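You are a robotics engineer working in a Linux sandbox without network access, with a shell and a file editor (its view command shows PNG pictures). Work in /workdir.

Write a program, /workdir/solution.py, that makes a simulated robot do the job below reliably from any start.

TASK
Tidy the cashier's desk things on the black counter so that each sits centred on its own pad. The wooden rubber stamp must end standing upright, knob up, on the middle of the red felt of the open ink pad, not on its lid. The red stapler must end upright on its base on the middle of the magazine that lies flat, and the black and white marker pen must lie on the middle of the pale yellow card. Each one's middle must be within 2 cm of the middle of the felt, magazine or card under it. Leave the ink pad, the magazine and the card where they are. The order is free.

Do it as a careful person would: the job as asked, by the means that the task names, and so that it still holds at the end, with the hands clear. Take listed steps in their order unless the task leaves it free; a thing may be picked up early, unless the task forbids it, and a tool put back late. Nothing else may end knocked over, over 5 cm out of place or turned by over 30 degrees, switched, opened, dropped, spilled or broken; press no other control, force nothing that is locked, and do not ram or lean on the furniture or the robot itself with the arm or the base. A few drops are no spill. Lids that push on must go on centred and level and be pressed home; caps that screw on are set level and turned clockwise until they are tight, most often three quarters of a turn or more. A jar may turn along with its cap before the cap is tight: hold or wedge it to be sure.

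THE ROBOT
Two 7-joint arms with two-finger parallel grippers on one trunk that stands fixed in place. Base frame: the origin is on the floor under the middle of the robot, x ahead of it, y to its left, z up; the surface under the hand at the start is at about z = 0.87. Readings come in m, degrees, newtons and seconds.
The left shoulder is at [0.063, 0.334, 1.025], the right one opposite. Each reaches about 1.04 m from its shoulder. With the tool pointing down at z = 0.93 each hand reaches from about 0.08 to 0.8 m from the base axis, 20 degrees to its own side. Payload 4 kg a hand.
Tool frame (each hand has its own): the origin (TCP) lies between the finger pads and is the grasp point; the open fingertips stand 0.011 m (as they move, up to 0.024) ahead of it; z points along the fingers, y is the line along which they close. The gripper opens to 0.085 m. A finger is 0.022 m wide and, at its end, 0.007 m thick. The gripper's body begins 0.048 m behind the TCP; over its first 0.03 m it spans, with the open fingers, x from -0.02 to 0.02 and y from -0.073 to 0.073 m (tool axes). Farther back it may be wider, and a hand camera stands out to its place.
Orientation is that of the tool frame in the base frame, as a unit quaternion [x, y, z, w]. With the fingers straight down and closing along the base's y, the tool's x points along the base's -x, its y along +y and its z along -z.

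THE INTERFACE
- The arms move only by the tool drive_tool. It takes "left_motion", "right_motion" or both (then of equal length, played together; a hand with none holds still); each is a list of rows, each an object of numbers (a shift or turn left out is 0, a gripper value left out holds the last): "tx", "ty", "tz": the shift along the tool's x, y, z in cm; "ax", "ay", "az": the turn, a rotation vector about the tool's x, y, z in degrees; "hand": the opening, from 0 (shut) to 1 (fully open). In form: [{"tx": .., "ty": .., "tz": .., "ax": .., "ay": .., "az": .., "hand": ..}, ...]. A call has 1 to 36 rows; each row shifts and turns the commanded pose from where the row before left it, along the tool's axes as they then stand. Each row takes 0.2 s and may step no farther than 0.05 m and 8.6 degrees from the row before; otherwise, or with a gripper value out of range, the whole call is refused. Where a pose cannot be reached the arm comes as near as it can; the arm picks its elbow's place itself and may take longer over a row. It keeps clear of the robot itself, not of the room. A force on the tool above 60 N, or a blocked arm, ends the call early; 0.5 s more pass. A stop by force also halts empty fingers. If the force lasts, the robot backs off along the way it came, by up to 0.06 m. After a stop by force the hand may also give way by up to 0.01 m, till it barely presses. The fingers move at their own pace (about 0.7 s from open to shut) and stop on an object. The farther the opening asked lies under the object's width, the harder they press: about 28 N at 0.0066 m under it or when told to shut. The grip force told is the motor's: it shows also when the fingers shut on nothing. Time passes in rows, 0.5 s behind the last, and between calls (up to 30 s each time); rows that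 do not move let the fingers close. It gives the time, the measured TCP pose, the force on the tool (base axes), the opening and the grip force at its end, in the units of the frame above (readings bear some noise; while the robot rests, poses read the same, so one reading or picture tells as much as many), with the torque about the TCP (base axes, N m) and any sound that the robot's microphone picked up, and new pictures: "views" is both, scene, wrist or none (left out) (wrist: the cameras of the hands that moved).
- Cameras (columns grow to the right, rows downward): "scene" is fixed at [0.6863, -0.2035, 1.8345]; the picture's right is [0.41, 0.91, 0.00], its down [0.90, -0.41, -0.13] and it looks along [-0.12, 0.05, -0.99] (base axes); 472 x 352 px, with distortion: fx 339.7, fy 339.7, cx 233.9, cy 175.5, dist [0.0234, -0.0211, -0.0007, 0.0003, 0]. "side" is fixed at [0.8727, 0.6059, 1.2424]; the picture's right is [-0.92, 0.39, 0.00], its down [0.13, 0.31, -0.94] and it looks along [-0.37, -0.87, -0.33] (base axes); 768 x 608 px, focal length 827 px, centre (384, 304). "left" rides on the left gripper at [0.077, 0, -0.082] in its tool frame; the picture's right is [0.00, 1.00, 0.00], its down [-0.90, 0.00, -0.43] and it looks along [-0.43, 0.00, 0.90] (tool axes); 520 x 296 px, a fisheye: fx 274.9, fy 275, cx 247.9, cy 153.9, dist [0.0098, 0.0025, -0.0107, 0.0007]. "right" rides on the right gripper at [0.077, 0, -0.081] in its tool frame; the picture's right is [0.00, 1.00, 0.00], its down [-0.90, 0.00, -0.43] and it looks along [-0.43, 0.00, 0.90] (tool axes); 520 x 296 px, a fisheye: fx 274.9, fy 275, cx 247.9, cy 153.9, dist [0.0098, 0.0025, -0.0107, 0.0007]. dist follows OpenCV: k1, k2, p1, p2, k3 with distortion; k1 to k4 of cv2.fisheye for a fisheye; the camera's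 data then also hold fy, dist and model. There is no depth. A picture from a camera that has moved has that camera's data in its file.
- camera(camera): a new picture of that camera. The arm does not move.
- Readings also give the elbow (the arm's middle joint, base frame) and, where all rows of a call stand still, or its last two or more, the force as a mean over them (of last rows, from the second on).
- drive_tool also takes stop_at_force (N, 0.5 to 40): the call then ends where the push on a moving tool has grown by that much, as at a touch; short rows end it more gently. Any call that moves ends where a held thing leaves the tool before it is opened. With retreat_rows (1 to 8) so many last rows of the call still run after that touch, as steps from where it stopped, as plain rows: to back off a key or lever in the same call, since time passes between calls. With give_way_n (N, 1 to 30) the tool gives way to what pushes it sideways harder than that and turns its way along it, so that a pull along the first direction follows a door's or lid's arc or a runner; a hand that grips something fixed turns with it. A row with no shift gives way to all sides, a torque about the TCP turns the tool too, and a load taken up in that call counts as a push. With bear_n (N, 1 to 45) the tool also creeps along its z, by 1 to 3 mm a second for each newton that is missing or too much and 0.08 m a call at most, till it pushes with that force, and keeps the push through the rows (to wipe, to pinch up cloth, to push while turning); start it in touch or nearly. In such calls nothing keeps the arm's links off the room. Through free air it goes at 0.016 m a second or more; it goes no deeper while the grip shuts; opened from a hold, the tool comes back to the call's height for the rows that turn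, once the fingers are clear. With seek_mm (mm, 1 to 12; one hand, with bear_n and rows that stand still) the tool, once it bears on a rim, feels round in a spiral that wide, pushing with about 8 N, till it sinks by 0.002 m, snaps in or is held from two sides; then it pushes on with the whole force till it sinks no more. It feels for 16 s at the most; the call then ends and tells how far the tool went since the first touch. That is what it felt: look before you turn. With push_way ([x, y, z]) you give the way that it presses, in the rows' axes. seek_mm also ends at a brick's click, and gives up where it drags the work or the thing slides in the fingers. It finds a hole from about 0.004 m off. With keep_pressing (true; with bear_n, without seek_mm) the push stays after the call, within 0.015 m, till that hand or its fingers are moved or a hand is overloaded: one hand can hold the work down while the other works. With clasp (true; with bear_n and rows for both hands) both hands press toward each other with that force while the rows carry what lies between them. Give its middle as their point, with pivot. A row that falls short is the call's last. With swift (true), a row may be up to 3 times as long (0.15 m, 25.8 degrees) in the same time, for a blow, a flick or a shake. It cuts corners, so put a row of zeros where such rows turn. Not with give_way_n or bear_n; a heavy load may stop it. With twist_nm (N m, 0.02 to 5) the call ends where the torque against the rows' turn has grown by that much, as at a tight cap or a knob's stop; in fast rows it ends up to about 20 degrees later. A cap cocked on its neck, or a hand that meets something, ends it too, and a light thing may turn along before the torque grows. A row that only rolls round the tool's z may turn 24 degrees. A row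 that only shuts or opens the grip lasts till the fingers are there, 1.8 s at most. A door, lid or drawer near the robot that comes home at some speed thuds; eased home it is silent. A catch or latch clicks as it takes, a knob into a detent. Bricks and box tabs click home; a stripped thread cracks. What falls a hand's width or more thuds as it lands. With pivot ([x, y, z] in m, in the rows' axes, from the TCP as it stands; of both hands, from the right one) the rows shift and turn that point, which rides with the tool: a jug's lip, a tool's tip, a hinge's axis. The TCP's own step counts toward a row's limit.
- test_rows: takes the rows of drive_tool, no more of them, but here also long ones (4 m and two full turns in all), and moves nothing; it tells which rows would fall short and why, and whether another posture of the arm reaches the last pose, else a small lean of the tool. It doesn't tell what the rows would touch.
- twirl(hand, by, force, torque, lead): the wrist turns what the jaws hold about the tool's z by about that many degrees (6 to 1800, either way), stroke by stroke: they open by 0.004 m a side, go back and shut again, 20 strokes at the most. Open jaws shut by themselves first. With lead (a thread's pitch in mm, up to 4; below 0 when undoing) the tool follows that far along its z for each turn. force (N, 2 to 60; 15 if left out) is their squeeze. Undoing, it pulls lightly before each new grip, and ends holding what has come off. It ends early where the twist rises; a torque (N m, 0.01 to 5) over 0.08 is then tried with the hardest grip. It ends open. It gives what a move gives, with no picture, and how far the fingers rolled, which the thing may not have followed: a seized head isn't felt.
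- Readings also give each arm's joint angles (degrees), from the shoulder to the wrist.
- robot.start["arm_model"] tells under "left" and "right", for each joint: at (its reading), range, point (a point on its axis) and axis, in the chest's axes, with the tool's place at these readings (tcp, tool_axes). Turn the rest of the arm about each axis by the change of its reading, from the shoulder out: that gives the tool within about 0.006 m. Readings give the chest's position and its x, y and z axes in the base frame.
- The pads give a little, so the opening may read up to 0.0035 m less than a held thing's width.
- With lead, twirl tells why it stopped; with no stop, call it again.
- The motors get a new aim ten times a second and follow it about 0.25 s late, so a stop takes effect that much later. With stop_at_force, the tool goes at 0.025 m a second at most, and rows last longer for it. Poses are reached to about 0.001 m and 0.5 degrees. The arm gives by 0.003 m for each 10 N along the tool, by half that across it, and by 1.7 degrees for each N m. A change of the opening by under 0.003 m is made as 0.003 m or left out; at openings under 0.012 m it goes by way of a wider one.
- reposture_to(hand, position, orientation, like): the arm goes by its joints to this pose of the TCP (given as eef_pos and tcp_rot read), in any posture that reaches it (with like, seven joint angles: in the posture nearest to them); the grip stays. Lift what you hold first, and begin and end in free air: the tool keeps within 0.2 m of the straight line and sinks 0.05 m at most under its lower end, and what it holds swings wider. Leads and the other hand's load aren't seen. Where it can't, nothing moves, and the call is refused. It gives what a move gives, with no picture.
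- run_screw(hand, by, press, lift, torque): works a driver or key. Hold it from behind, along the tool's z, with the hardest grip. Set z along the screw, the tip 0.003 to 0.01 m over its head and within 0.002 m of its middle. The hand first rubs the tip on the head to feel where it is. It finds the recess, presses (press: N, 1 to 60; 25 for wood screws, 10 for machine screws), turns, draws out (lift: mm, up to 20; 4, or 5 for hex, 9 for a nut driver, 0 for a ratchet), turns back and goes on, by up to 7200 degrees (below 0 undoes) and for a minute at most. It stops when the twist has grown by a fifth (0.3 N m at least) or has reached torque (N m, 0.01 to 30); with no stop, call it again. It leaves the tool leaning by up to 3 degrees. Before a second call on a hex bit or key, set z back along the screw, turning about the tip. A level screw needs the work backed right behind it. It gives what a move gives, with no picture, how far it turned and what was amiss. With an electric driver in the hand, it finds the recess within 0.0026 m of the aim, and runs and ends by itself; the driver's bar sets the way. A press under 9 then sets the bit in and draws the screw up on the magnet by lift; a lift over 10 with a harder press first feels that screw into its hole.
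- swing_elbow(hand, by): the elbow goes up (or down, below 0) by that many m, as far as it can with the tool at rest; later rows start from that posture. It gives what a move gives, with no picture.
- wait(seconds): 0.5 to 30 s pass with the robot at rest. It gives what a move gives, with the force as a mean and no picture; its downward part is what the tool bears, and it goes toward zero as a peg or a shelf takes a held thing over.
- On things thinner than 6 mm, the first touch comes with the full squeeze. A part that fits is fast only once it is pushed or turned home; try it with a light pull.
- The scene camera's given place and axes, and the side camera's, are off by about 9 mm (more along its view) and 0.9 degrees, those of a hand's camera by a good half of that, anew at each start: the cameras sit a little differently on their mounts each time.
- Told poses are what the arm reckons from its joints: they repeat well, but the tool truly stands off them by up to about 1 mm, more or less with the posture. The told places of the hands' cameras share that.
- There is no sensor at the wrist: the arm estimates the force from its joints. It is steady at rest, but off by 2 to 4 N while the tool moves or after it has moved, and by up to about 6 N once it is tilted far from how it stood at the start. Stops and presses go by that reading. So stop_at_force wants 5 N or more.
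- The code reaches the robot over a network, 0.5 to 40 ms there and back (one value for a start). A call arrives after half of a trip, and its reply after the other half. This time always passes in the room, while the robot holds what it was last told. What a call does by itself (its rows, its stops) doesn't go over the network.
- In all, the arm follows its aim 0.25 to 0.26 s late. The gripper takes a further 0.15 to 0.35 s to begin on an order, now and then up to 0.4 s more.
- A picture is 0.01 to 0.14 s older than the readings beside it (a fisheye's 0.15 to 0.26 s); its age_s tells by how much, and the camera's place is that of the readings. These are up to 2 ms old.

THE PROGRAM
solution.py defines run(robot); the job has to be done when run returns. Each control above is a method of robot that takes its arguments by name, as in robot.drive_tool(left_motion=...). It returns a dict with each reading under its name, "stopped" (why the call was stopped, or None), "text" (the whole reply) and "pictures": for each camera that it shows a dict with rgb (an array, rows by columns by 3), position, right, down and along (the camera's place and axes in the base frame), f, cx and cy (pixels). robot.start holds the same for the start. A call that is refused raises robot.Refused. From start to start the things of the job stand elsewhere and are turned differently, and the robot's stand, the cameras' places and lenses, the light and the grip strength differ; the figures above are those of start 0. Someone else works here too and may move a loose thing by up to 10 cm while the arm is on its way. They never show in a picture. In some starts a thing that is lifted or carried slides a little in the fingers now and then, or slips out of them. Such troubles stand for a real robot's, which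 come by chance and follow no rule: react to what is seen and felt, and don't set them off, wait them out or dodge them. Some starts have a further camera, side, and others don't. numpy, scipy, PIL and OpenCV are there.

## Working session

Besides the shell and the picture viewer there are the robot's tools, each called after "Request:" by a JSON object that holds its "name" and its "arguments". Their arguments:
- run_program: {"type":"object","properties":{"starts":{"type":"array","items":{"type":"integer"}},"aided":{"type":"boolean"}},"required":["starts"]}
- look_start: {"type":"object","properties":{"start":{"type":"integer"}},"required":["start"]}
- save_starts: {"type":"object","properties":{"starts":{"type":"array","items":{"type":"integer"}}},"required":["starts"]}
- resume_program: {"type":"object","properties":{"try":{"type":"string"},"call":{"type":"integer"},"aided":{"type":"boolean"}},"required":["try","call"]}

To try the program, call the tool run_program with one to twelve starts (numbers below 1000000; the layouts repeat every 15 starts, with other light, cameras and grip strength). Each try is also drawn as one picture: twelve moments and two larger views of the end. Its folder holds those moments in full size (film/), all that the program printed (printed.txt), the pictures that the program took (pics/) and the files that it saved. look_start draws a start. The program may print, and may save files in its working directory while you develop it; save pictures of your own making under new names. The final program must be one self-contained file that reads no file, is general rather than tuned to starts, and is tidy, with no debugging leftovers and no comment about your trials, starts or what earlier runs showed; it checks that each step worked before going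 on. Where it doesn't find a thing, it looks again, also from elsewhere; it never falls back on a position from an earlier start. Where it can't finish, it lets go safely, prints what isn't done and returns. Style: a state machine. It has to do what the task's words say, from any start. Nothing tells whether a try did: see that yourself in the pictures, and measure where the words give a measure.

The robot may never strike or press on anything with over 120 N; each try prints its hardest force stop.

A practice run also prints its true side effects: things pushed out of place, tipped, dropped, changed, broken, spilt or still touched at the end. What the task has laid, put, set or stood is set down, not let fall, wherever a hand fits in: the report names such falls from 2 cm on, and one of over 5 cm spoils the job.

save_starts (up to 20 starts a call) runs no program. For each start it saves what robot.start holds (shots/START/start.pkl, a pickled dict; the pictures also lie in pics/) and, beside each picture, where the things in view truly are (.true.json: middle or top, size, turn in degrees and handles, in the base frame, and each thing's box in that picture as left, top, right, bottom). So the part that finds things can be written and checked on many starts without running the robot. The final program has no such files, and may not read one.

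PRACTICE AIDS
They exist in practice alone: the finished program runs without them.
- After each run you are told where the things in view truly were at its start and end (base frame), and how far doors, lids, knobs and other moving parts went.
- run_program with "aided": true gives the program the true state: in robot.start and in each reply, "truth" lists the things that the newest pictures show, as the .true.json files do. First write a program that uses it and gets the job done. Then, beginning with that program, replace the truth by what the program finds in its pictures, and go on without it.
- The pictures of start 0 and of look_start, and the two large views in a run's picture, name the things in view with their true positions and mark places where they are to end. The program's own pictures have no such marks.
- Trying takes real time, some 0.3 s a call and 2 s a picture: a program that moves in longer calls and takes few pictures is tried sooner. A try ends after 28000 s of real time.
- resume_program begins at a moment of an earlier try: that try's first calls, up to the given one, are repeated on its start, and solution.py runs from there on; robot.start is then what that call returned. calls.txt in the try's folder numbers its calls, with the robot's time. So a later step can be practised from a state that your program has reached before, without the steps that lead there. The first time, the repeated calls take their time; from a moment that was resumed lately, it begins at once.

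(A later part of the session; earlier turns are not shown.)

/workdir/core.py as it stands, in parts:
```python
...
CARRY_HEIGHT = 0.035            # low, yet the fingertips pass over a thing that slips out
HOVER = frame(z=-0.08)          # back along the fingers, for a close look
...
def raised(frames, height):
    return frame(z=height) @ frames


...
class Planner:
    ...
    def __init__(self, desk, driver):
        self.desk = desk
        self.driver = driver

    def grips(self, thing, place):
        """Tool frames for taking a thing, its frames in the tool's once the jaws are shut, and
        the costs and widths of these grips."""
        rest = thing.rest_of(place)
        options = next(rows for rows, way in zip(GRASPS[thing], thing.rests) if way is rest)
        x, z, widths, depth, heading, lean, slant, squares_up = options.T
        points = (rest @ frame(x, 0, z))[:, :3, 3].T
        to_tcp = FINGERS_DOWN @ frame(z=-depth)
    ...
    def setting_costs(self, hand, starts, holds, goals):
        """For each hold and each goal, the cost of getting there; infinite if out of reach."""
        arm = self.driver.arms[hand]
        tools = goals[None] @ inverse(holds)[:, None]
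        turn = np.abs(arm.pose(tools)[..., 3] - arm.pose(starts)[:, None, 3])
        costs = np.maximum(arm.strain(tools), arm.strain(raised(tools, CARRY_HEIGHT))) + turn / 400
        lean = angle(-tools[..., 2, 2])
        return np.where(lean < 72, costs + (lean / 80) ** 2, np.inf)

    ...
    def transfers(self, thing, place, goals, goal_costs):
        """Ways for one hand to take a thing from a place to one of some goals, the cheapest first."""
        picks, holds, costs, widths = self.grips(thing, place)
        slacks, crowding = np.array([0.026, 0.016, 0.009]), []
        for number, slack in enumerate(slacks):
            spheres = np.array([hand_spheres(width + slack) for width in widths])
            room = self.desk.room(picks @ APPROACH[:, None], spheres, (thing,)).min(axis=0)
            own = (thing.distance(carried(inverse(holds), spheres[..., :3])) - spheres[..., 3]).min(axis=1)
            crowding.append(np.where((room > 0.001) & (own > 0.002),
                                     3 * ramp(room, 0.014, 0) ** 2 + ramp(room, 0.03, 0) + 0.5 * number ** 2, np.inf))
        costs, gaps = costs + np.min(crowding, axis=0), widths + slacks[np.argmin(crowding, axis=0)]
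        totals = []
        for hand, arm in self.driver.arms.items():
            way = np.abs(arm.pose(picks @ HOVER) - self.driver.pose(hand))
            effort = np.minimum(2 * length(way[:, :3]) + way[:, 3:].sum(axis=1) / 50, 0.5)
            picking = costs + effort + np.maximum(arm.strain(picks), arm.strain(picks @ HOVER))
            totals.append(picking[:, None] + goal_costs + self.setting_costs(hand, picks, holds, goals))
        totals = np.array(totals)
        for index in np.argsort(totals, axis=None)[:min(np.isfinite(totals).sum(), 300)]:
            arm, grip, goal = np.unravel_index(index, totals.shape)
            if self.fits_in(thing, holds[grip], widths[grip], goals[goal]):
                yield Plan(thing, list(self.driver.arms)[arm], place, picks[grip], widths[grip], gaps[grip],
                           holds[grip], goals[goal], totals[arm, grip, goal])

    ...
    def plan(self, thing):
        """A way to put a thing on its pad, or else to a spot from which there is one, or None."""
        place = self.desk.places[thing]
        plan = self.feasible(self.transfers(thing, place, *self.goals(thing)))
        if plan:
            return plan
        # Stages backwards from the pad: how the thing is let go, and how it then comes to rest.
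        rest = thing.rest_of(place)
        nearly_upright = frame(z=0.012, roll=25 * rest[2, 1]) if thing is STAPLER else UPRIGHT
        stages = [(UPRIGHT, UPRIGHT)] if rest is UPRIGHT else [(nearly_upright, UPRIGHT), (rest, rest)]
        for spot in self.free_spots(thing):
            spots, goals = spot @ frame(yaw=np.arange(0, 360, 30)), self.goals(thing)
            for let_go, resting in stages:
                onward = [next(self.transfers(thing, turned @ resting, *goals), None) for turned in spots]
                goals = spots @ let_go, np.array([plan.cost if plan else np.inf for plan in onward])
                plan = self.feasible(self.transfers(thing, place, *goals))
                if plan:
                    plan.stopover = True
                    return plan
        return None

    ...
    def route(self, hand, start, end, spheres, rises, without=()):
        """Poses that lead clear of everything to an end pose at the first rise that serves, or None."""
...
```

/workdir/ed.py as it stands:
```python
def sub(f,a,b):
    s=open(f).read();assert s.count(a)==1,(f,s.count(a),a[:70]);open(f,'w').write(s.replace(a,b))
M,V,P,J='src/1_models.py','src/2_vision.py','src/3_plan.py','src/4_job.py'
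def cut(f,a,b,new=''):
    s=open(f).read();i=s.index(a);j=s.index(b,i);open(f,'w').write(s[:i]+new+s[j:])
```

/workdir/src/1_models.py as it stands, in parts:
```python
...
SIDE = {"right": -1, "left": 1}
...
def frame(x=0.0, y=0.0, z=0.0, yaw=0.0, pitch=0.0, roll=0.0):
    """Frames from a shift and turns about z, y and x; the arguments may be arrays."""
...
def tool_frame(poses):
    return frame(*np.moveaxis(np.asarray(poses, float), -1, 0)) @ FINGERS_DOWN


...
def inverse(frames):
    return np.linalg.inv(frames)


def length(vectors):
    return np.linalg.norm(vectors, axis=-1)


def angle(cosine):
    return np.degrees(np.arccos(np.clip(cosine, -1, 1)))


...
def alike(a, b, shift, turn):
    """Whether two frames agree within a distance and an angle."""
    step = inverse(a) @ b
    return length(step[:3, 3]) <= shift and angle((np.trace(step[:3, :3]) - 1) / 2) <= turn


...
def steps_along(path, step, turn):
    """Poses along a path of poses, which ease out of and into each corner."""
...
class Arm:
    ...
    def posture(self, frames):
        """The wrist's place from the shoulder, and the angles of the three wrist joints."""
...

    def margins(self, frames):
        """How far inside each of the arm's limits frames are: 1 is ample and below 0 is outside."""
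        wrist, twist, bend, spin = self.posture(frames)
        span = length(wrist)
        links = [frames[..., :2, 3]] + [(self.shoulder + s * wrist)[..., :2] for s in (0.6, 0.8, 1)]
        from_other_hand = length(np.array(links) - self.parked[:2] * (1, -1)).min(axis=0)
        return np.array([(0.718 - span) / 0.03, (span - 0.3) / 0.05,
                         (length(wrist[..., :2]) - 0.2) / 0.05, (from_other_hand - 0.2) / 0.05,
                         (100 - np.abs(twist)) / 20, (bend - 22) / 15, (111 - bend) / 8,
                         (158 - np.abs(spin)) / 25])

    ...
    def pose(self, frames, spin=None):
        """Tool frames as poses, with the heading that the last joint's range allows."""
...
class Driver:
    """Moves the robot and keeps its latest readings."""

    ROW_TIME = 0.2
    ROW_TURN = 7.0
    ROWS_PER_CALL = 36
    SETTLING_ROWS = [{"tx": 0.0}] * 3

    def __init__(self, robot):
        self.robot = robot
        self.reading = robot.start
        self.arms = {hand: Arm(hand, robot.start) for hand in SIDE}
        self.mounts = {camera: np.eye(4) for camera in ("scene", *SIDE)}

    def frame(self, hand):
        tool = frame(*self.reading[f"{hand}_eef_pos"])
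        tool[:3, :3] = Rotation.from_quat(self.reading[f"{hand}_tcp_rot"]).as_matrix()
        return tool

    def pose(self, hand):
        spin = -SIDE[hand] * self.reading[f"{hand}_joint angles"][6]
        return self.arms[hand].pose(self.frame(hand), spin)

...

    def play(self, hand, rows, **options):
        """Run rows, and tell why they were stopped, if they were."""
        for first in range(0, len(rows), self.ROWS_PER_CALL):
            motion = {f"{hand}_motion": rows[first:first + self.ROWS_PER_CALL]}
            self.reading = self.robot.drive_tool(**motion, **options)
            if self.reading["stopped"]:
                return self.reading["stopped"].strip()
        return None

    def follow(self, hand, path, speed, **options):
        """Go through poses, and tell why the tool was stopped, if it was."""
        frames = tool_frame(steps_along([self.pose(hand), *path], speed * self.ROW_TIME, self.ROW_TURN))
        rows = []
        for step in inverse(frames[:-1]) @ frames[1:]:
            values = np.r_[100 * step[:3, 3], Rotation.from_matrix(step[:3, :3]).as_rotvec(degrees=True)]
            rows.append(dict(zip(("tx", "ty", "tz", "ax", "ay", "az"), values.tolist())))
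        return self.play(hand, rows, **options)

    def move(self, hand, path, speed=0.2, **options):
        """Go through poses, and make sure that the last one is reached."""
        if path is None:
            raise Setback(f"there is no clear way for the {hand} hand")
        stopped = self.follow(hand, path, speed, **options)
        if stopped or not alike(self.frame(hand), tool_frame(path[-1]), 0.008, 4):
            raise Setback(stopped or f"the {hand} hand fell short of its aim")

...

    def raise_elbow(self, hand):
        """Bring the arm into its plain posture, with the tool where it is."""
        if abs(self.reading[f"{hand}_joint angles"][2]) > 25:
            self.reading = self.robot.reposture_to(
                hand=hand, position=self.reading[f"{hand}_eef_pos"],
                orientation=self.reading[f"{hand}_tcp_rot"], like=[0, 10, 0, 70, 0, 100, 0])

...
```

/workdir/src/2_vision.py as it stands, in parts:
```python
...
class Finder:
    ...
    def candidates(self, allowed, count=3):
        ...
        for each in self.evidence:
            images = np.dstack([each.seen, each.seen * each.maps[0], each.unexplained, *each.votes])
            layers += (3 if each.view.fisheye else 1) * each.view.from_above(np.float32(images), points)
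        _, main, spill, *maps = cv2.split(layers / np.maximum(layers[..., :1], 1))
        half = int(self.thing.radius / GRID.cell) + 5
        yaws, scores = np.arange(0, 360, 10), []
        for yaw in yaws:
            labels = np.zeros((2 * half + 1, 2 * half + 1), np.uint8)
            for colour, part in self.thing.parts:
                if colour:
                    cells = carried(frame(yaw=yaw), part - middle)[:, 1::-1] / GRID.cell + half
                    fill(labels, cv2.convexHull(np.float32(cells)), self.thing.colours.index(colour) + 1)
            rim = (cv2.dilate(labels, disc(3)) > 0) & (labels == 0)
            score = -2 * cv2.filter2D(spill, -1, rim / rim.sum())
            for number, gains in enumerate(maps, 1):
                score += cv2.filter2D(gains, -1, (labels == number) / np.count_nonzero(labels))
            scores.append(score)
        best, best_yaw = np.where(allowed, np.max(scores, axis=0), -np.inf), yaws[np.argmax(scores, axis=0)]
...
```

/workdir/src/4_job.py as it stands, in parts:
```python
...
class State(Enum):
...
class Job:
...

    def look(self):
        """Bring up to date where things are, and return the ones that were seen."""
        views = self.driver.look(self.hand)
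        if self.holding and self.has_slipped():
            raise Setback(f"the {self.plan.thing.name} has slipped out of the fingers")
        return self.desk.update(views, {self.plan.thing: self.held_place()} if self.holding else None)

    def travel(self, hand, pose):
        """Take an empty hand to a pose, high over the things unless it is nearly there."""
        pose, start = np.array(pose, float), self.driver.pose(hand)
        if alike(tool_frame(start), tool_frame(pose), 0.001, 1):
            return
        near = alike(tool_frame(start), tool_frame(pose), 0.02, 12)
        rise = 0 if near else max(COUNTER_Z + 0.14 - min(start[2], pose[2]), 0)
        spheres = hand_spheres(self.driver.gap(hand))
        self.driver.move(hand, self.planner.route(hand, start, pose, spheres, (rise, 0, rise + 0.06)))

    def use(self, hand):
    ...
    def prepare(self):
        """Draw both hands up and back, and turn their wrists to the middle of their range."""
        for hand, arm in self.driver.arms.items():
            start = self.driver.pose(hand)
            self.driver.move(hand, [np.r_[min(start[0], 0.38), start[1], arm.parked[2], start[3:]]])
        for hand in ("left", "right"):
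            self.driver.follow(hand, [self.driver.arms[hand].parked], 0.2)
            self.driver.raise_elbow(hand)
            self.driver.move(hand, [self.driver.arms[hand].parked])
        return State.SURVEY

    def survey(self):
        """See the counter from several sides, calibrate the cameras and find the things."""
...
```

```bash
cd /workdir && python3 - <<'E'
from ed import *
sub(V,'''            for colour, part in self.thing.parts:
''','''            for colour, part in sorted(self.thing.parts, key=lambda part: part[1][:, 2].max()):
''')
sub(P,'frame(z=0.012, roll=25 * rest[2, 1])','frame(z=0.021, roll=19 * rest[2, 1])')
sub(P,'np.where(lean < 72,','np.where(lean < 75,')
# elbow
sub(M,'''    def margins(self, frames):''','''    def sag(self, tool, elbow):
        """How far the elbow is below the highest place that it can take with this tool frame."""
        wrist, elbow = self.posture(tool)[0], elbow - self.shoulder
        axis = wrist / length(wrist)
        spoke = elbow - (elbow @ axis) * axis
        return length(spoke) * length(axis[:2]) - spoke[2]

    def margins(self, frames):''')
cut(M,'    def play(self','    def move(self','''    def play(self, hand, rows, **options):
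        """Run rows, and tell why they were stopped, if they were."""
        self.reading = self.robot.drive_tool(**{f"{hand}_motion": rows}, **options)
        return self.reading["stopped"]

    def follow(self, hand, path, speed, **options):
        """Go through poses with the elbow kept up, and tell why the tool was stopped, if it was."""
        frames = tool_frame(steps_along([self.pose(hand), *path], speed * self.ROW_TIME, self.ROW_TURN))
        # The elbow follows a tool that leans far, so it is seen to more often then.
        per_call = 4 if angle(-frames[:, 2, 2]).max() > 45 else self.ROWS_PER_CALL
        for first in range(0, len(frames) - 1, per_call):
            aims, rows = frames[first:first + per_call + 1], []
            for step in inverse(aims[:-1]) @ aims[1:]:
                values = np.r_[100 * step[:3, 3], Rotation.from_matrix(step[:3, :3]).as_rotvec(degrees=True)]
                rows.append(dict(zip(("tx", "ty", "tz", "ax", "ay", "az"), values.tolist())))
            stopped = self.play(hand, rows, **options)
            if stopped:
                return stopped.strip()
            sag = self.arms[hand].sag(self.frame(hand), self.reading[f"{hand}_elbow"])
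            if sag > self.MOST_SAG:
                self.reading = self.robot.swing_elbow(hand=hand, by=float(sag))
        return None

''')
sub(M,'''    ROWS_PER_CALL = 36
''','''    ROWS_PER_CALL = 36
    MOST_SAG = 0.06
''')
cut(M,'    def raise_elbow(self','    def look(self','''    def untwist(self, hand, pose):
        """Go by the joints to a pose high in the air, in the arm's plain posture."""
        tool = tool_frame(pose)
        self.reading = self.robot.reposture_to(
            hand=hand, position=tool[:3, 3].tolist(), like=[0, 10, 0, 70, 0, 100, 0],
            orientation=Rotation.from_matrix(tool[:3, :3]).as_quat().tolist())

''')
cut(J,'''        for hand in ("left", "right"):
            self.driver.follow(hand, [self.driver.arms''','''        return State.SURVEY''','''        for hand in ("left", "right"):
            parked = self.driver.arms[hand].parked
            self.driver.follow(hand, [parked], 0.2)
            if abs(self.driver.reading[f"{hand}_joint angles"][2]) > 25:
                self.driver.untwist(hand, parked)
            self.driver.move(hand, [parked])
''')
sub(J,'''        self.driver.move(hand, self.planner.route(hand, start, pose, spheres, (rise, 0, rise + 0.06)))
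''','''        path = self.planner.route(hand, start, pose, spheres, (rise, 0, rise + 0.06))
        if path is None:
            overview = self.OVERVIEW[hand]
            self.driver.follow(hand, [np.r_[start[:2], overview[2] - 0.1, start[3:]]], 0.1)
            self.driver.untwist(hand, overview)
            path = self.planner.route(hand, self.driver.pose(hand), pose, spheres, (0.06, 0.2))
        self.driver.move(hand, path)
''')
# shun what failed
sub(P,'''        self.driver = driver

''','''        self.driver = driver
        self.shunned = {hand: [] for hand in SIDE}

    def strain(self, hand, tools):
        """The arm's strain at tool frames, and a charge for being like those that have failed."""
        strain = self.driver.arms[hand].strain(tools)
        return strain + sum(1.5 * alike(failed, tools, 0.06, 18) for failed in self.shunned[hand])

''')
sub(P,'np.maximum(arm.strain(tools), arm.strain(raised(tools, CARRY_HEIGHT)))','np.maximum(self.strain(hand, tools), arm.strain(raised(tools, CARRY_HEIGHT)))')
sub(P,'np.maximum(arm.strain(picks), arm.strain(picks @ HOVER))','np.maximum(self.strain(hand, picks), arm.strain(picks @ HOVER))')
sub(M,'''    """Whether two frames agree within a distance and an angle."""
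    step = inverse(a) @ b
    return length(step[:3, 3]) <= shift and angle((np.trace(step[:3, :3]) - 1) / 2) <= turn
''','''    """Whether frames agree within a distance and an angle."""
    step = inverse(a) @ b
    return (length(step[..., :3, 3]) <= shift) & (angle(np.einsum("...ii", step) / 2 - 1) <= turn)
''')
E
sed -n '/def recover/,/def confirm/p;/def choose/,/def search/p' src/4_job.py
```

```text
    def choose(self):
        """Pick the next thing to move, the tallest first."""
        if not self.undone():
            return State.CONFIRM
        if not self.all_found() and self.searches == 0:
            return State.SEARCH
        for thing in self.undone():
            if thing in self.desk.places and PAD_OF[thing] in self.desk.places:
                plan = self.planner.plan(thing)
                if plan:
                    self.plan = plan
                    return State.APPROACH
        return State.SEARCH if self.searches < self.MOST_SEARCHES else State.ABORT

    def search(self):
    def recover(self):
        """Take a held thing back to where it stood; else get the hand clear and look again."""
        plan = self.plan
        if plan is None:
            return State.PREPARE if self.setbacks < 4 else State.REPORT
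        self.driver.settle(self.hand)
        if self.holding and not self.has_slipped() and not plan.stopover:
            plan.goal, plan.stopover = plan.origin, True
            return State.LIFT
        self.withdraw()
        self.searches = 0
        return State.CHOOSE

    def confirm(self):
```

```bash
cd /workdir && wc -l src/*.py && cat src/4_job.py
```

```text
  373 src/1_models.py
  513 src/2_vision.py
  223 src/3_plan.py
  320 src/4_job.py
 1429 total
# ---------------------------------------------------------------------------------- the job

class State(Enum):
    PREPARE = auto()
    SURVEY = auto()
    CHOOSE = auto()
    SEARCH = auto()
    APPROACH = auto()
    GRIP = auto()
    LIFT = auto()
    CARRY = auto()
    SET_DOWN = auto()
    RELEASE = auto()
    RECOVER = auto()
    CONFIRM = auto()
    ABORT = auto()
    REPORT = auto()
    END = auto()


class Job:
    """The state machine: each state is a method that returns the next state."""

    TOLERANCE = 0.012
    MOST_SETBACKS = 14
    MOST_STEPS = 160
    MOST_SEARCHES = 4
    OVERVIEW = {"right": (0.58, -0.25, COUNTER_Z + 0.33, 0, -25, 0),
                "left": (0.58, 0.04, COUNTER_Z + 0.33, 0, -25, 0)}
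    CROSS_VIEWS = {"right": ((0.58, -0.1, COUNTER_Z + 0.21, 100, -10, -5),
                             (0.58, -0.12, COUNTER_Z + 0.21, -80, -10, 5)),
                   "left": ((0.58, 0.02, COUNTER_Z + 0.21, 80, -10, -5),
                            (0.58, 0.0, COUNTER_Z + 0.21, -100, -10, 5))}

    def __init__(self, robot):
        self.refused = robot.Refused
        self.driver = Driver(robot)
        self.desk = Desk()
        self.planner = Planner(self.desk, self.driver)
        self.hand = "right"
        self.plan = None
        self.holding = False
        self.setbacks = 0
        self.searches = 0

    def run(self):
        state, steps = State.PREPARE, 0
        while state is not State.END:
            steps += 1
            try:
                if steps > self.MOST_STEPS and state not in (State.ABORT, State.REPORT):
                    state = State.ABORT
                state = getattr(self, state.name.lower())()
            except (Setback, self.refused) as trouble:
                print(f"{state.name}: {trouble}")
                self.setbacks += 1
                if state is State.ABORT:
                    state = State.REPORT
                else:
                    state = State.RECOVER if self.setbacks <= self.MOST_SETBACKS else State.ABORT

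    # ------------------------------------------------------------------------------ helpers

    def undone(self):
        return [thing for thing in PAD_OF if self.desk.miss(thing) > self.TOLERANCE]

    def all_found(self):
        return len(self.desk.places) == len(PADS) + len(PAD_OF)

    def held_place(self):
        return self.driver.frame(self.hand) @ self.plan.hold

    def has_slipped(self):
        return self.driver.gap(self.hand) < 0.3 * self.plan.width

    def look(self):
        """Bring up to date where things are, and return the ones that were seen."""
        views = self.driver.look(self.hand)
        if self.holding and self.has_slipped():
            raise Setback(f"the {self.plan.thing.name} has slipped out of the fingers")
        return self.desk.update(views, {self.plan.thing: self.held_place()} if self.holding else None)

    def travel(self, hand, pose):
        """Take an empty hand to a pose, high over the things unless it is nearly there."""
        pose, start = np.array(pose, float), self.driver.pose(hand)
        if alike(tool_frame(start), tool_frame(pose), 0.001, 1):
            return
        near = alike(tool_frame(start), tool_frame(pose), 0.02, 12)
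        rise = 0 if near else max(COUNTER_Z + 0.14 - min(start[2], pose[2]), 0)
        spheres = hand_spheres(self.driver.gap(hand))
        path = self.planner.route(hand, start, pose, spheres, (rise, 0, rise + 0.06))
        if path is None:
            overview = self.OVERVIEW[hand]
            self.driver.follow(hand, [np.r_[start[:2], overview[2] - 0.1, start[3:]]], 0.1)
            self.driver.untwist(hand, overview)
            path = self.planner.route(hand, self.driver.pose(hand), pose, spheres, (0.06, 0.2))
        self.driver.move(hand, path)

    def use(self, hand):
        """Make this the working hand, with the other one out of its way."""
        other = self.driver.arms[OTHER[hand]]
        if not alike(self.driver.frame(other.hand), tool_frame(other.parked), 0.02, 10):
            self.travel(other.hand, other.parked)
        self.hand = hand

    def visit(self, hand, pose):
        self.use(hand)
        self.travel(hand, pose)
        if self.driver.gap(hand) < 0.9 * FULL_GAP:
            self.driver.set_gap(hand, FULL_GAP)

    def viewpoints(self):
        return [(hand, pose) for hand in (self.hand, OTHER[self.hand])
                for pose in (self.OVERVIEW[hand], *self.CROSS_VIEWS[hand])]

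    def shift_to(self, tool):
        """The pose of a tool frame near the present one."""
        pose, now = self.driver.arms[self.hand].pose(tool), self.driver.pose(self.hand)
        pose[3] = (pose[3] - now[3] + 180) % 360 - 180 + now[3]
        return pose

    def lower(self, tool):
        """Go down to a tool frame or to a touch; a touch that comes early is tried once more."""
        for last in (False, True):
            self.driver.follow(self.hand, [self.shift_to(raised(tool, -0.002))], 0.012, stop_at_force=6)
            reached = self.driver.frame(self.hand)
            if last or reached[2, 3] < tool[2, 3] + 0.005 or self.has_slipped():
                return
            self.driver.move(self.hand, [self.shift_to(raised(reached, 0.004))])

    def let_go(self):
        """Open the fingers if they are shut, and draw the hand back along them."""
        thing = self.plan.thing
        if self.holding:
            self.holding = False
            rest = thing.rest_of(self.held_place())
            level = self.held_place() @ inverse(rest)
            self.desk.places[thing] = self.desk.resting(thing, *level[:2, 3], yaw_of(level)) @ rest
        if self.driver.is_shut(self.hand):
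            self.driver.set_gap(self.hand, self.driver.gap(self.hand) + RELEASE_SLACK)
        tool = self.driver.frame(self.hand)
        way = min((COUNTER_Z + 0.14 - tool[2, 3]) / -tool[2, 2], 0.08)
        if way > 0.005:
            self.driver.follow(self.hand, [self.shift_to(tool @ frame(z=-way))], 0.08)

    def withdraw(self):
        """Free the hand where it is, and look over the counter from high up."""
        if self.holding and not self.has_slipped():
            height = self.desk.headroom(self.held_place(), self.plan.thing.spheres())
            self.lower(raised(self.driver.frame(self.hand), -height))
        self.let_go()
        self.visit(self.hand, self.OVERVIEW[self.hand])
        self.look()

    # ------------------------------------------------------------------------------ states

    def prepare(self):
        """Draw both hands up and back, and turn their wrists to the middle of their range."""
        for hand, arm in self.driver.arms.items():
            start = self.driver.pose(hand)
            self.driver.move(hand, [np.r_[min(start[0], 0.38), start[1], arm.parked[2], start[3:]]])
        for hand in ("left", "right"):
            parked = self.driver.arms[hand].parked
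            self.driver.follow(hand, [parked], 0.2)
            if abs(self.driver.reading[f"{hand}_joint angles"][2]) > 25:
                self.driver.untwist(hand, parked)
            self.driver.move(hand, [parked])
        return State.SURVEY

    def survey(self):
        """See the counter from several sides, calibrate the cameras and find the things."""
        overviews, cross_views = [], []
        for hand in ("left", "right"):
            self.visit(hand, self.OVERVIEW[hand])
            overviews.append(self.driver.look(hand))
            self.desk.find_rails(overviews[-1])
            self.desk.update(overviews[-1][1:])
            for pose in self.CROSS_VIEWS[hand]:
                self.visit(hand, pose)
                cross_views.append(self.driver.look(hand)[1])
        views = overviews[0] + overviews[1] + cross_views
        self.driver.mounts.update(calibrate(views, self.desk.flat_surface))
        for view in views:
            view.mount(self.driver.mounts[view.camera])
        self.desk.find_rails(views)
        self.desk.places.clear()
        self.desk.update(overviews[0] + overviews[1])
        return State.CHOOSE

    def choose(self):
        """Pick the next thing to move, the tallest first."""
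        if not self.undone():
            return State.CONFIRM
        if not self.all_found() and self.searches == 0:
            return State.SEARCH
        for thing in self.undone():
            if thing in self.desk.places and PAD_OF[thing] in self.desk.places:
                plan = self.planner.plan(thing)
                if plan:
                    self.plan = plan
                    return State.APPROACH
        return State.SEARCH if self.searches < self.MOST_SEARCHES else State.ABORT

    def search(self):
        """Look again, from other places, until everything is found."""
        self.searches += 1
        for hand, pose in self.viewpoints():
            self.visit(hand, pose)
            self.look()
            if self.all_found() and self.searches == 1:
                break
        return State.CHOOSE

    def approach(self):
        """Hover over the thing and look at it closely; go on if the planned grip still suits."""
        plan = self.plan
        self.use(plan.hand)
        self.travel(plan.hand, self.driver.arms[plan.hand].pose(plan.pick @ HOVER))
        if plan.thing not in self.look():
            self.desk.places.pop(plan.thing, None)
        if plan.thing not in self.undone() or not {plan.thing, PAD_OF[plan.thing]} <= self.desk.places.keys():
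            return State.CHOOSE
        fresh = self.planner.plan(plan.thing)
        if fresh is None:
            return State.CHOOSE
        self.plan = fresh
        suits = fresh.hand == plan.hand and alike(fresh.pick, plan.pick, 0.012, 6)
        return State.GRIP if suits else State.APPROACH

    def grip(self):
        """Go down round the thing, see on the way that it is still there, and shut the fingers."""
        plan = self.plan
        self.driver.set_gap(self.hand, plan.gap)
        for standoff in (0.05, 0):
            self.driver.move(self.hand, [self.shift_to(plan.pick @ frame(z=-standoff))], 0.025, stop_at_force=8)
            self.look()
            place = self.desk.places.get(plan.thing)
            if place is None or not alike(place, plan.origin, 0.01, 10):
                raise Setback(f"the {plan.thing.name} is no longer where it was")
        self.driver.set_gap(self.hand, 0)
        if abs(self.driver.gap(self.hand) - plan.width) > 0.007:
            raise Setback(f"the fingers did not shut on the {plan.thing.name}")
        self.holding = True
        del self.desk.places[plan.thing]
        return State.LIFT

    def lift(self):
        """Raise the thing a little, and see that it came along."""
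        height = self.desk.headroom(self.held_place(), self.plan.thing.spheres())
        self.driver.move(self.hand, [self.shift_to(raised(self.driver.frame(self.hand), CARRY_HEIGHT - height))], 0.05)
        self.look()
        return State.CARRY

    def carry(self):
        """Take the thing low over the counter, until it is seen to hang over its goal."""
        plan = self.plan
        plan.goal = self.planner.goal_from_here(plan)
        above = raised(plan.goal @ inverse(plan.hold), CARRY_HEIGHT)
        if alike(self.driver.frame(self.hand), above, 0.012, 8):
            self.driver.move(self.hand, [self.shift_to(above)], 0.05)
            return State.SET_DOWN
        self.driver.move(self.hand, self.planner.carrying_route(plan, self.driver.pose(self.hand)), 0.1)
        self.look()
        return State.CARRY

    def set_down(self):
        """Lower the thing until the surface takes it."""
        self.lower(self.plan.goal @ inverse(self.plan.hold))
        if self.has_slipped():
            raise Setback(f"the {self.plan.thing.name} has slipped out of the fingers")
        return State.RELEASE

    def release(self):
        """Let go and look at the result."""
        self.let_go()
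        self.look()
        self.searches = 0
        return State.CHOOSE

    def recover(self):
        """Take a held thing back to where it stood; else get the hand clear and look again."""
        plan = self.plan
        if plan is None:
            return State.PREPARE if self.setbacks < 4 else State.REPORT
        self.driver.settle(self.hand)
        if self.holding and not self.has_slipped() and not plan.stopover:
            plan.goal, plan.stopover = plan.origin, True
            return State.LIFT
        self.withdraw()
        self.searches = 0
        return State.CHOOSE

    def confirm(self):
        """Measure all three things once more, with the hands high above them."""
        unseen = set(PAD_OF)
        for hand, pose in self.viewpoints():
            self.visit(hand, pose)
            unseen -= self.look()
            if self.undone() or not unseen:
                break
        return State.CHOOSE if self.undone() else State.REPORT

    def abort(self):
        """Give up, with nothing in the hand and the hand clear."""
        if self.plan:
            self.withdraw()
        return State.REPORT

    def report(self):
        for thing, pad in PAD_OF.items():
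            miss = self.desk.miss(thing)
            if miss < 0.02:
                print(f"done: the {thing.name} is {1000 * miss:.0f} mm from the middle of the {pad.name}")
            else:
                print(f"NOT done: the {thing.name} is not seen resting properly on the middle of the {pad.name}")
        return State.END


def run(robot):
    Job(robot).run()
```

```bash
cd /workdir && cat src/3_plan.py
```

```text
# ---------------------------------------------------------------------------------- planning

CARRY_HEIGHT = 0.035            # low, yet the fingertips pass over a thing that slips out
HOVER = frame(z=-0.08)          # back along the fingers, for a close look
APPROACH = frame(z=np.linspace(0, -0.08, 6))
RELEASE_SLACK = 0.014           # the opening beyond a thing's width when it is let go


def raised(frames, height):
    return frame(z=height) @ frames


def fan(limit):
    """Angles from -limit to limit, about 10 degrees apart."""
    return np.linspace(-limit, limit, 2 * int(np.ceil(limit / 10)) + 1)


def grasps(xs, z, width, depth, headings=(0, 180), lean=40, slant=20, squares_up=True):
    """Rows of options for gripping a thing at points (x, 0, z) of its own.

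    The point comes to lie at a depth ahead of the TCP. The tool may lean about the line along
    which it closes, and that line may slant; a thing that squares up to the pads slants with it.
    """
    return combinations(xs, [z], [width], [depth], headings, fan(lean), fan(slant), [squares_up])


STAPLER_BY_HINGE = grasps([0.06], 0.022, 0.045, 0.02, slant=10)     # a squeeze there does not work it
GRASPS = {      # for each of the thing's rests
    STAMP: (grasps([0], 0.06, 0.03, 0.013, range(0, 360, 15), lean=70, slant=0),
            np.vstack([grasps([0], 0.06, 0.03, 0.013, (-90, 90), lean=70, squares_up=False),
                       grasps([0], 0.011, 0.06, 0.008, (-90, 90), lean=50, slant=10, squares_up=False),
                       grasps((-0.023, 0.023), 0.009, 0.018, 0.016, lean=50)]),
            np.vstack([grasps([0], 0.06, 0.03, 0.013, lean=70, squares_up=False),
                       grasps((0, -0.015), 0.011, 0.03, 0.013, lean=50)])),
    STAPLER: (grasps((0.003, 0.02, -0.02), 0.043, 0.036, 0.013, lean=32, slant=14),
              STAPLER_BY_HINGE, STAPLER_BY_HINGE),
    MARKER: (grasps((0, -0.015, 0.015, -0.035, 0.035), 0.009, 0.018, 0.016, lean=30),)}


@dataclass
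class Plan:
    thing: Thing
    hand: str
    origin: np.ndarray          # the thing's frame before it is taken
    pick: np.ndarray            # the tool's frame at the grip
    width: float                # of the thing, where it is gripped
    gap: float                  # the opening on the way there
    hold: np.ndarray            # the thing's frame in the tool's
    goal: np.ndarray            # the thing's frame when it is set down
    cost: float
    stopover: bool = False      # it is set down on the bare counter, to be gripped anew


class Planner:
    """Chooses hands, grips and routes."""

    def __init__(self, desk, driver):
        self.desk = desk
        self.driver = driver
        self.shunned = {hand: [] for hand in SIDE}

    def strain(self, hand, tools):
        """The arm's strain at tool frames, and a charge for being like those that have failed."""
        strain = self.driver.arms[hand].strain(tools)
        return strain + sum(1.5 * alike(failed, tools, 0.06, 18) for failed in self.shunned[hand])

    def grips(self, thing, place):
        """Tool frames for taking a thing, its frames in the tool's once the jaws are shut, and
        the costs and widths of these grips."""
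        rest = thing.rest_of(place)
        options = next(rows for rows, way in zip(GRASPS[thing], thing.rests) if way is rest)
        x, z, widths, depth, heading, lean, slant, squares_up = options.T
        points = (rest @ frame(x, 0, z))[:, :3, 3].T
        to_tcp = FINGERS_DOWN @ frame(z=-depth)
        picks = place @ inverse(rest) @ frame(*points, heading, lean, slant) @ to_tcp
        headroom = self.desk.headroom(picks, np.array([hand_spheres(width + 0.01) for width in widths]))
        lift = np.maximum(0.003 - headroom, 0)
        holds = inverse(raised(frame(*points, heading, lean, np.where(squares_up, 0, slant)), lift) @ to_tcp) @ rest
        costs = (25 * np.abs(x) + 5 * np.abs(picks[:, 2, 1]) + 0.6 * np.maximum(-picks[:, 2, 0], 0)
                 + (angle(-picks[:, 2, 2]) / (50 if thing is STAMP else 30)) ** 2)
        usable = lift < 0.008
        return raised(picks, lift)[usable], holds[usable], costs[usable], widths[usable]

    def goals(self, thing):
        """Frames in which a thing sits centred on its pad, and costs that favour sitting squarely."""
        pad = PAD_OF[thing]
        turns = np.arange(0, 360, 15)
        askew = np.abs(np.sin(np.radians(turns)))
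        costs = {STAMP: np.where(askew < 0.51, 3 * askew, np.inf), MARKER: 1.2 * askew,
                 STAPLER: 0.3 * np.abs(np.sin(np.radians(2 * turns)))}[thing]
        return self.desk.places[pad] @ frame(z=pad.top, yaw=turns), costs

    def setting_costs(self, hand, starts, holds, goals):
        """For each hold and each goal, the cost of getting there; infinite if out of reach."""
        arm = self.driver.arms[hand]
        tools = goals[None] @ inverse(holds)[:, None]
        turn = np.abs(arm.pose(tools)[..., 3] - arm.pose(starts)[:, None, 3])
        costs = np.maximum(self.strain(hand, tools), arm.strain(raised(tools, CARRY_HEIGHT))) + turn / 400
        lean = angle(-tools[..., 2, 2])
        return np.where(lean < 75, costs + (lean / 80) ** 2, np.inf)

    def fits_in(self, thing, hold, width, goal):
        """Whether there is room for a thing at its goal, and for the hand that lets go of it."""
        tools, spheres = goal @ inverse(hold) @ APPROACH, hand_spheres(width + RELEASE_SLACK)
        return (self.desk.room(goal, thing.spheres(), (thing, PAD_OF[thing])) > 0.004
                and self.desk.room(tools, spheres, (thing,)).min() > 0.002
                and self.desk.headroom(tools[0], spheres) > -0.002)

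    def transfers(self, thing, place, goals, goal_costs):
        """Ways for one hand to take a thing from a place to one of some goals, the cheapest first."""
        picks, holds, costs, widths = self.grips(thing, place)
        slacks, crowding = np.array([0.026, 0.016, 0.009]), []
        for number, slack in enumerate(slacks):
            spheres = np.array([hand_spheres(width + slack) for width in widths])
            room = self.desk.room(picks @ APPROACH[:, None], spheres, (thing,)).min(axis=0)
            own = (thing.distance(carried(inverse(holds), spheres[..., :3])) - spheres[..., 3]).min(axis=1)
            crowding.append(np.where((room > 0.001) & (own > 0.002),
                                     3 * ramp(room, 0.014, 0) ** 2 + ramp(room, 0.03, 0) + 0.5 * number ** 2, np.inf))
        costs, gaps = costs + np.min(crowding, axis=0), widths + slacks[np.argmin(crowding, axis=0)]
        totals = []
        for hand, arm in self.driver.arms.items():
            way = np.abs(arm.pose(picks @ HOVER) - self.driver.pose(hand))
            effort = np.minimum(2 * length(way[:, :3]) + way[:, 3:].sum(axis=1) / 50, 0.5)
            picking = costs + effort + np.maximum(self.strain(hand, picks), arm.strain(picks @ HOVER))
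            totals.append(picking[:, None] + goal_costs + self.setting_costs(hand, picks, holds, goals))
        totals = np.array(totals)
        for index in np.argsort(totals, axis=None)[:min(np.isfinite(totals).sum(), 300)]:
            arm, grip, goal = np.unravel_index(index, totals.shape)
            if self.fits_in(thing, holds[grip], widths[grip], goals[goal]):
                yield Plan(thing, list(self.driver.arms)[arm], place, picks[grip], widths[grip], gaps[grip],
                           holds[grip], goals[goal], totals[arm, grip, goal])

    def feasible(self, plans):
        """The first of some plans for which there is a way to carry the thing, or None."""
        for plan in itertools.islice(plans, 3):
            lifted = self.driver.arms[plan.hand].pose(raised(plan.pick, CARRY_HEIGHT))
            if self.carrying_route(plan, lifted):
                return plan
        return None

    def free_spots(self, thing):
        """Frames on the bare counter, with room for a thing, that both hands reach."""
        spots = combinations(np.arange(0.42, 0.75, 0.04), np.arange(-0.28, 0.13, 0.04))
        spots = frame(*spots[np.argsort(length(spots - (0.56, -0.06)))].T, COUNTER_Z)
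        free = self.desk.room(spots, np.array([[0, 0, 0, thing.radius + 0.015]]), (thing,)) > 0
        for pad, place in self.desk.others(*PAD_OF).items():
            free &= pad.distance(carried(inverse(place), spots[:, :3, 3])) > thing.radius
        chosen = []
        for spot in spots[free]:
            if not any(alike(spot, other, 0.07, 180) for other in chosen):
                chosen.append(spot)
        return chosen[:4]

    def plan(self, thing):
        """A way to put a thing on its pad, or else to a spot from which there is one, or None."""
        place = self.desk.places[thing]
        plan = self.feasible(self.transfers(thing, place, *self.goals(thing)))
        if plan:
            return plan
        # Stages backwards from the pad: how the thing is let go, and how it then comes to rest.
        rest = thing.rest_of(place)
        nearly_upright = frame(z=0.021, roll=19 * rest[2, 1]) if thing is STAPLER else UPRIGHT
        stages = [(UPRIGHT, UPRIGHT)] if rest is UPRIGHT else [(nearly_upright, UPRIGHT), (rest, rest)]
        for spot in self.free_spots(thing):
            spots, goals = spot @ frame(yaw=np.arange(0, 360, 30)), self.goals(thing)
            for let_go, resting in stages:
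                onward = [next(self.transfers(thing, turned @ resting, *goals), None) for turned in spots]
                goals = spots @ let_go, np.array([plan.cost if plan else np.inf for plan in onward])
                plan = self.feasible(self.transfers(thing, place, *goals))
                if plan:
                    plan.stopover = True
                    return plan
        return None

    def goal_from_here(self, plan):
        """The best goal for a thing that is in the hand, as its pad lies now."""
        if plan.stopover:
            shifts = combinations(*[np.linspace(-0.06, 0.06, 5)] * 2)
            goals, costs = frame(*shifts.T) @ plan.goal, 50 * length(shifts)
            costs[~self.desk.is_level(plan.thing, goals)] = np.inf
        elif PAD_OF[plan.thing] in self.desk.places:
            goals, costs = self.goals(plan.thing)
        else:
            raise Setback(f"the {PAD_OF[plan.thing].name} is no longer where it was")
        costs = costs + self.setting_costs(plan.hand, self.driver.frame(plan.hand)[None], plan.hold[None], goals)[0]
        costs += [0 if alike(goal, plan.goal, 0.02, 7) else 0.3 for goal in goals]
        for index in np.argsort(costs)[:np.isfinite(costs).sum()]:
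            if self.fits_in(plan.thing, plan.hold, plan.width, goals[index]):
                return goals[index]
        raise Setback(f"the {plan.thing.name} cannot be set down with this grip")

    def carrying_route(self, plan, start):
        """A route for the hand and its load, from a pose to one over the plan's goal."""
        above = self.driver.arms[plan.hand].pose(raised(plan.goal @ inverse(plan.hold), CARRY_HEIGHT))
        spheres = np.vstack([hand_spheres(plan.width), moved_spheres(plan.hold, plan.thing.spheres())])
        return self.route(plan.hand, start, above, spheres, (0, 0.012, 0.025, 0.05, 0.08), (plan.thing,))

    def route(self, hand, start, end, spheres, rises, without=()):
        """Poses that lead clear of everything to an end pose at the first rise that serves, or None."""
        arm = self.driver.arms[hand]
        ends = tool_frame([start, end])
        least_room = min(self.desk.room(ends, spheres, without).min() - 0.002, 0.02)
        least_headroom = min(self.desk.headroom(ends, spheres).min() - 0.002, 0.02)
        least_margin = min(arm.margins(ends).min(), 0) - 0.35
        corners = combinations(np.arange(0.34, 0.8, 0.05), np.arange(-0.45, 0.3, 0.05))
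        corners = np.vstack([(start + end)[:2] / 2, corners])
        legs = np.array([length(corners - start[:2]), length(corners - end[:2])]) + 1e-6
        for rise in rises:
            high_start, high_end = start.copy(), end.copy()
            high_start[2], high_end[2] = np.maximum((start[2], end[2]), min(start[2], end[2]) + rise)
            for index in np.argsort(legs.sum(axis=0), kind="stable")[:60]:
                for share in (legs[0, index] / legs[:, index].sum(), 0, 1):
                    corner = np.r_[corners[index], (high_start + share * (high_end - high_start))[2:]]
                    straight = index == 0 and 0 < share < 1
                    path = [high_start] + [corner] * (not straight) + [high_end, end]
                    frames = tool_frame(steps_along([start, *path], 0.015, 8))
                    if (arm.margins(frames).min() > least_margin
                            and self.desk.room(frames, spheres, without).min() > least_room
                            and self.desk.headroom(frames, spheres).min() > least_headroom):
                        return path
        return None
```

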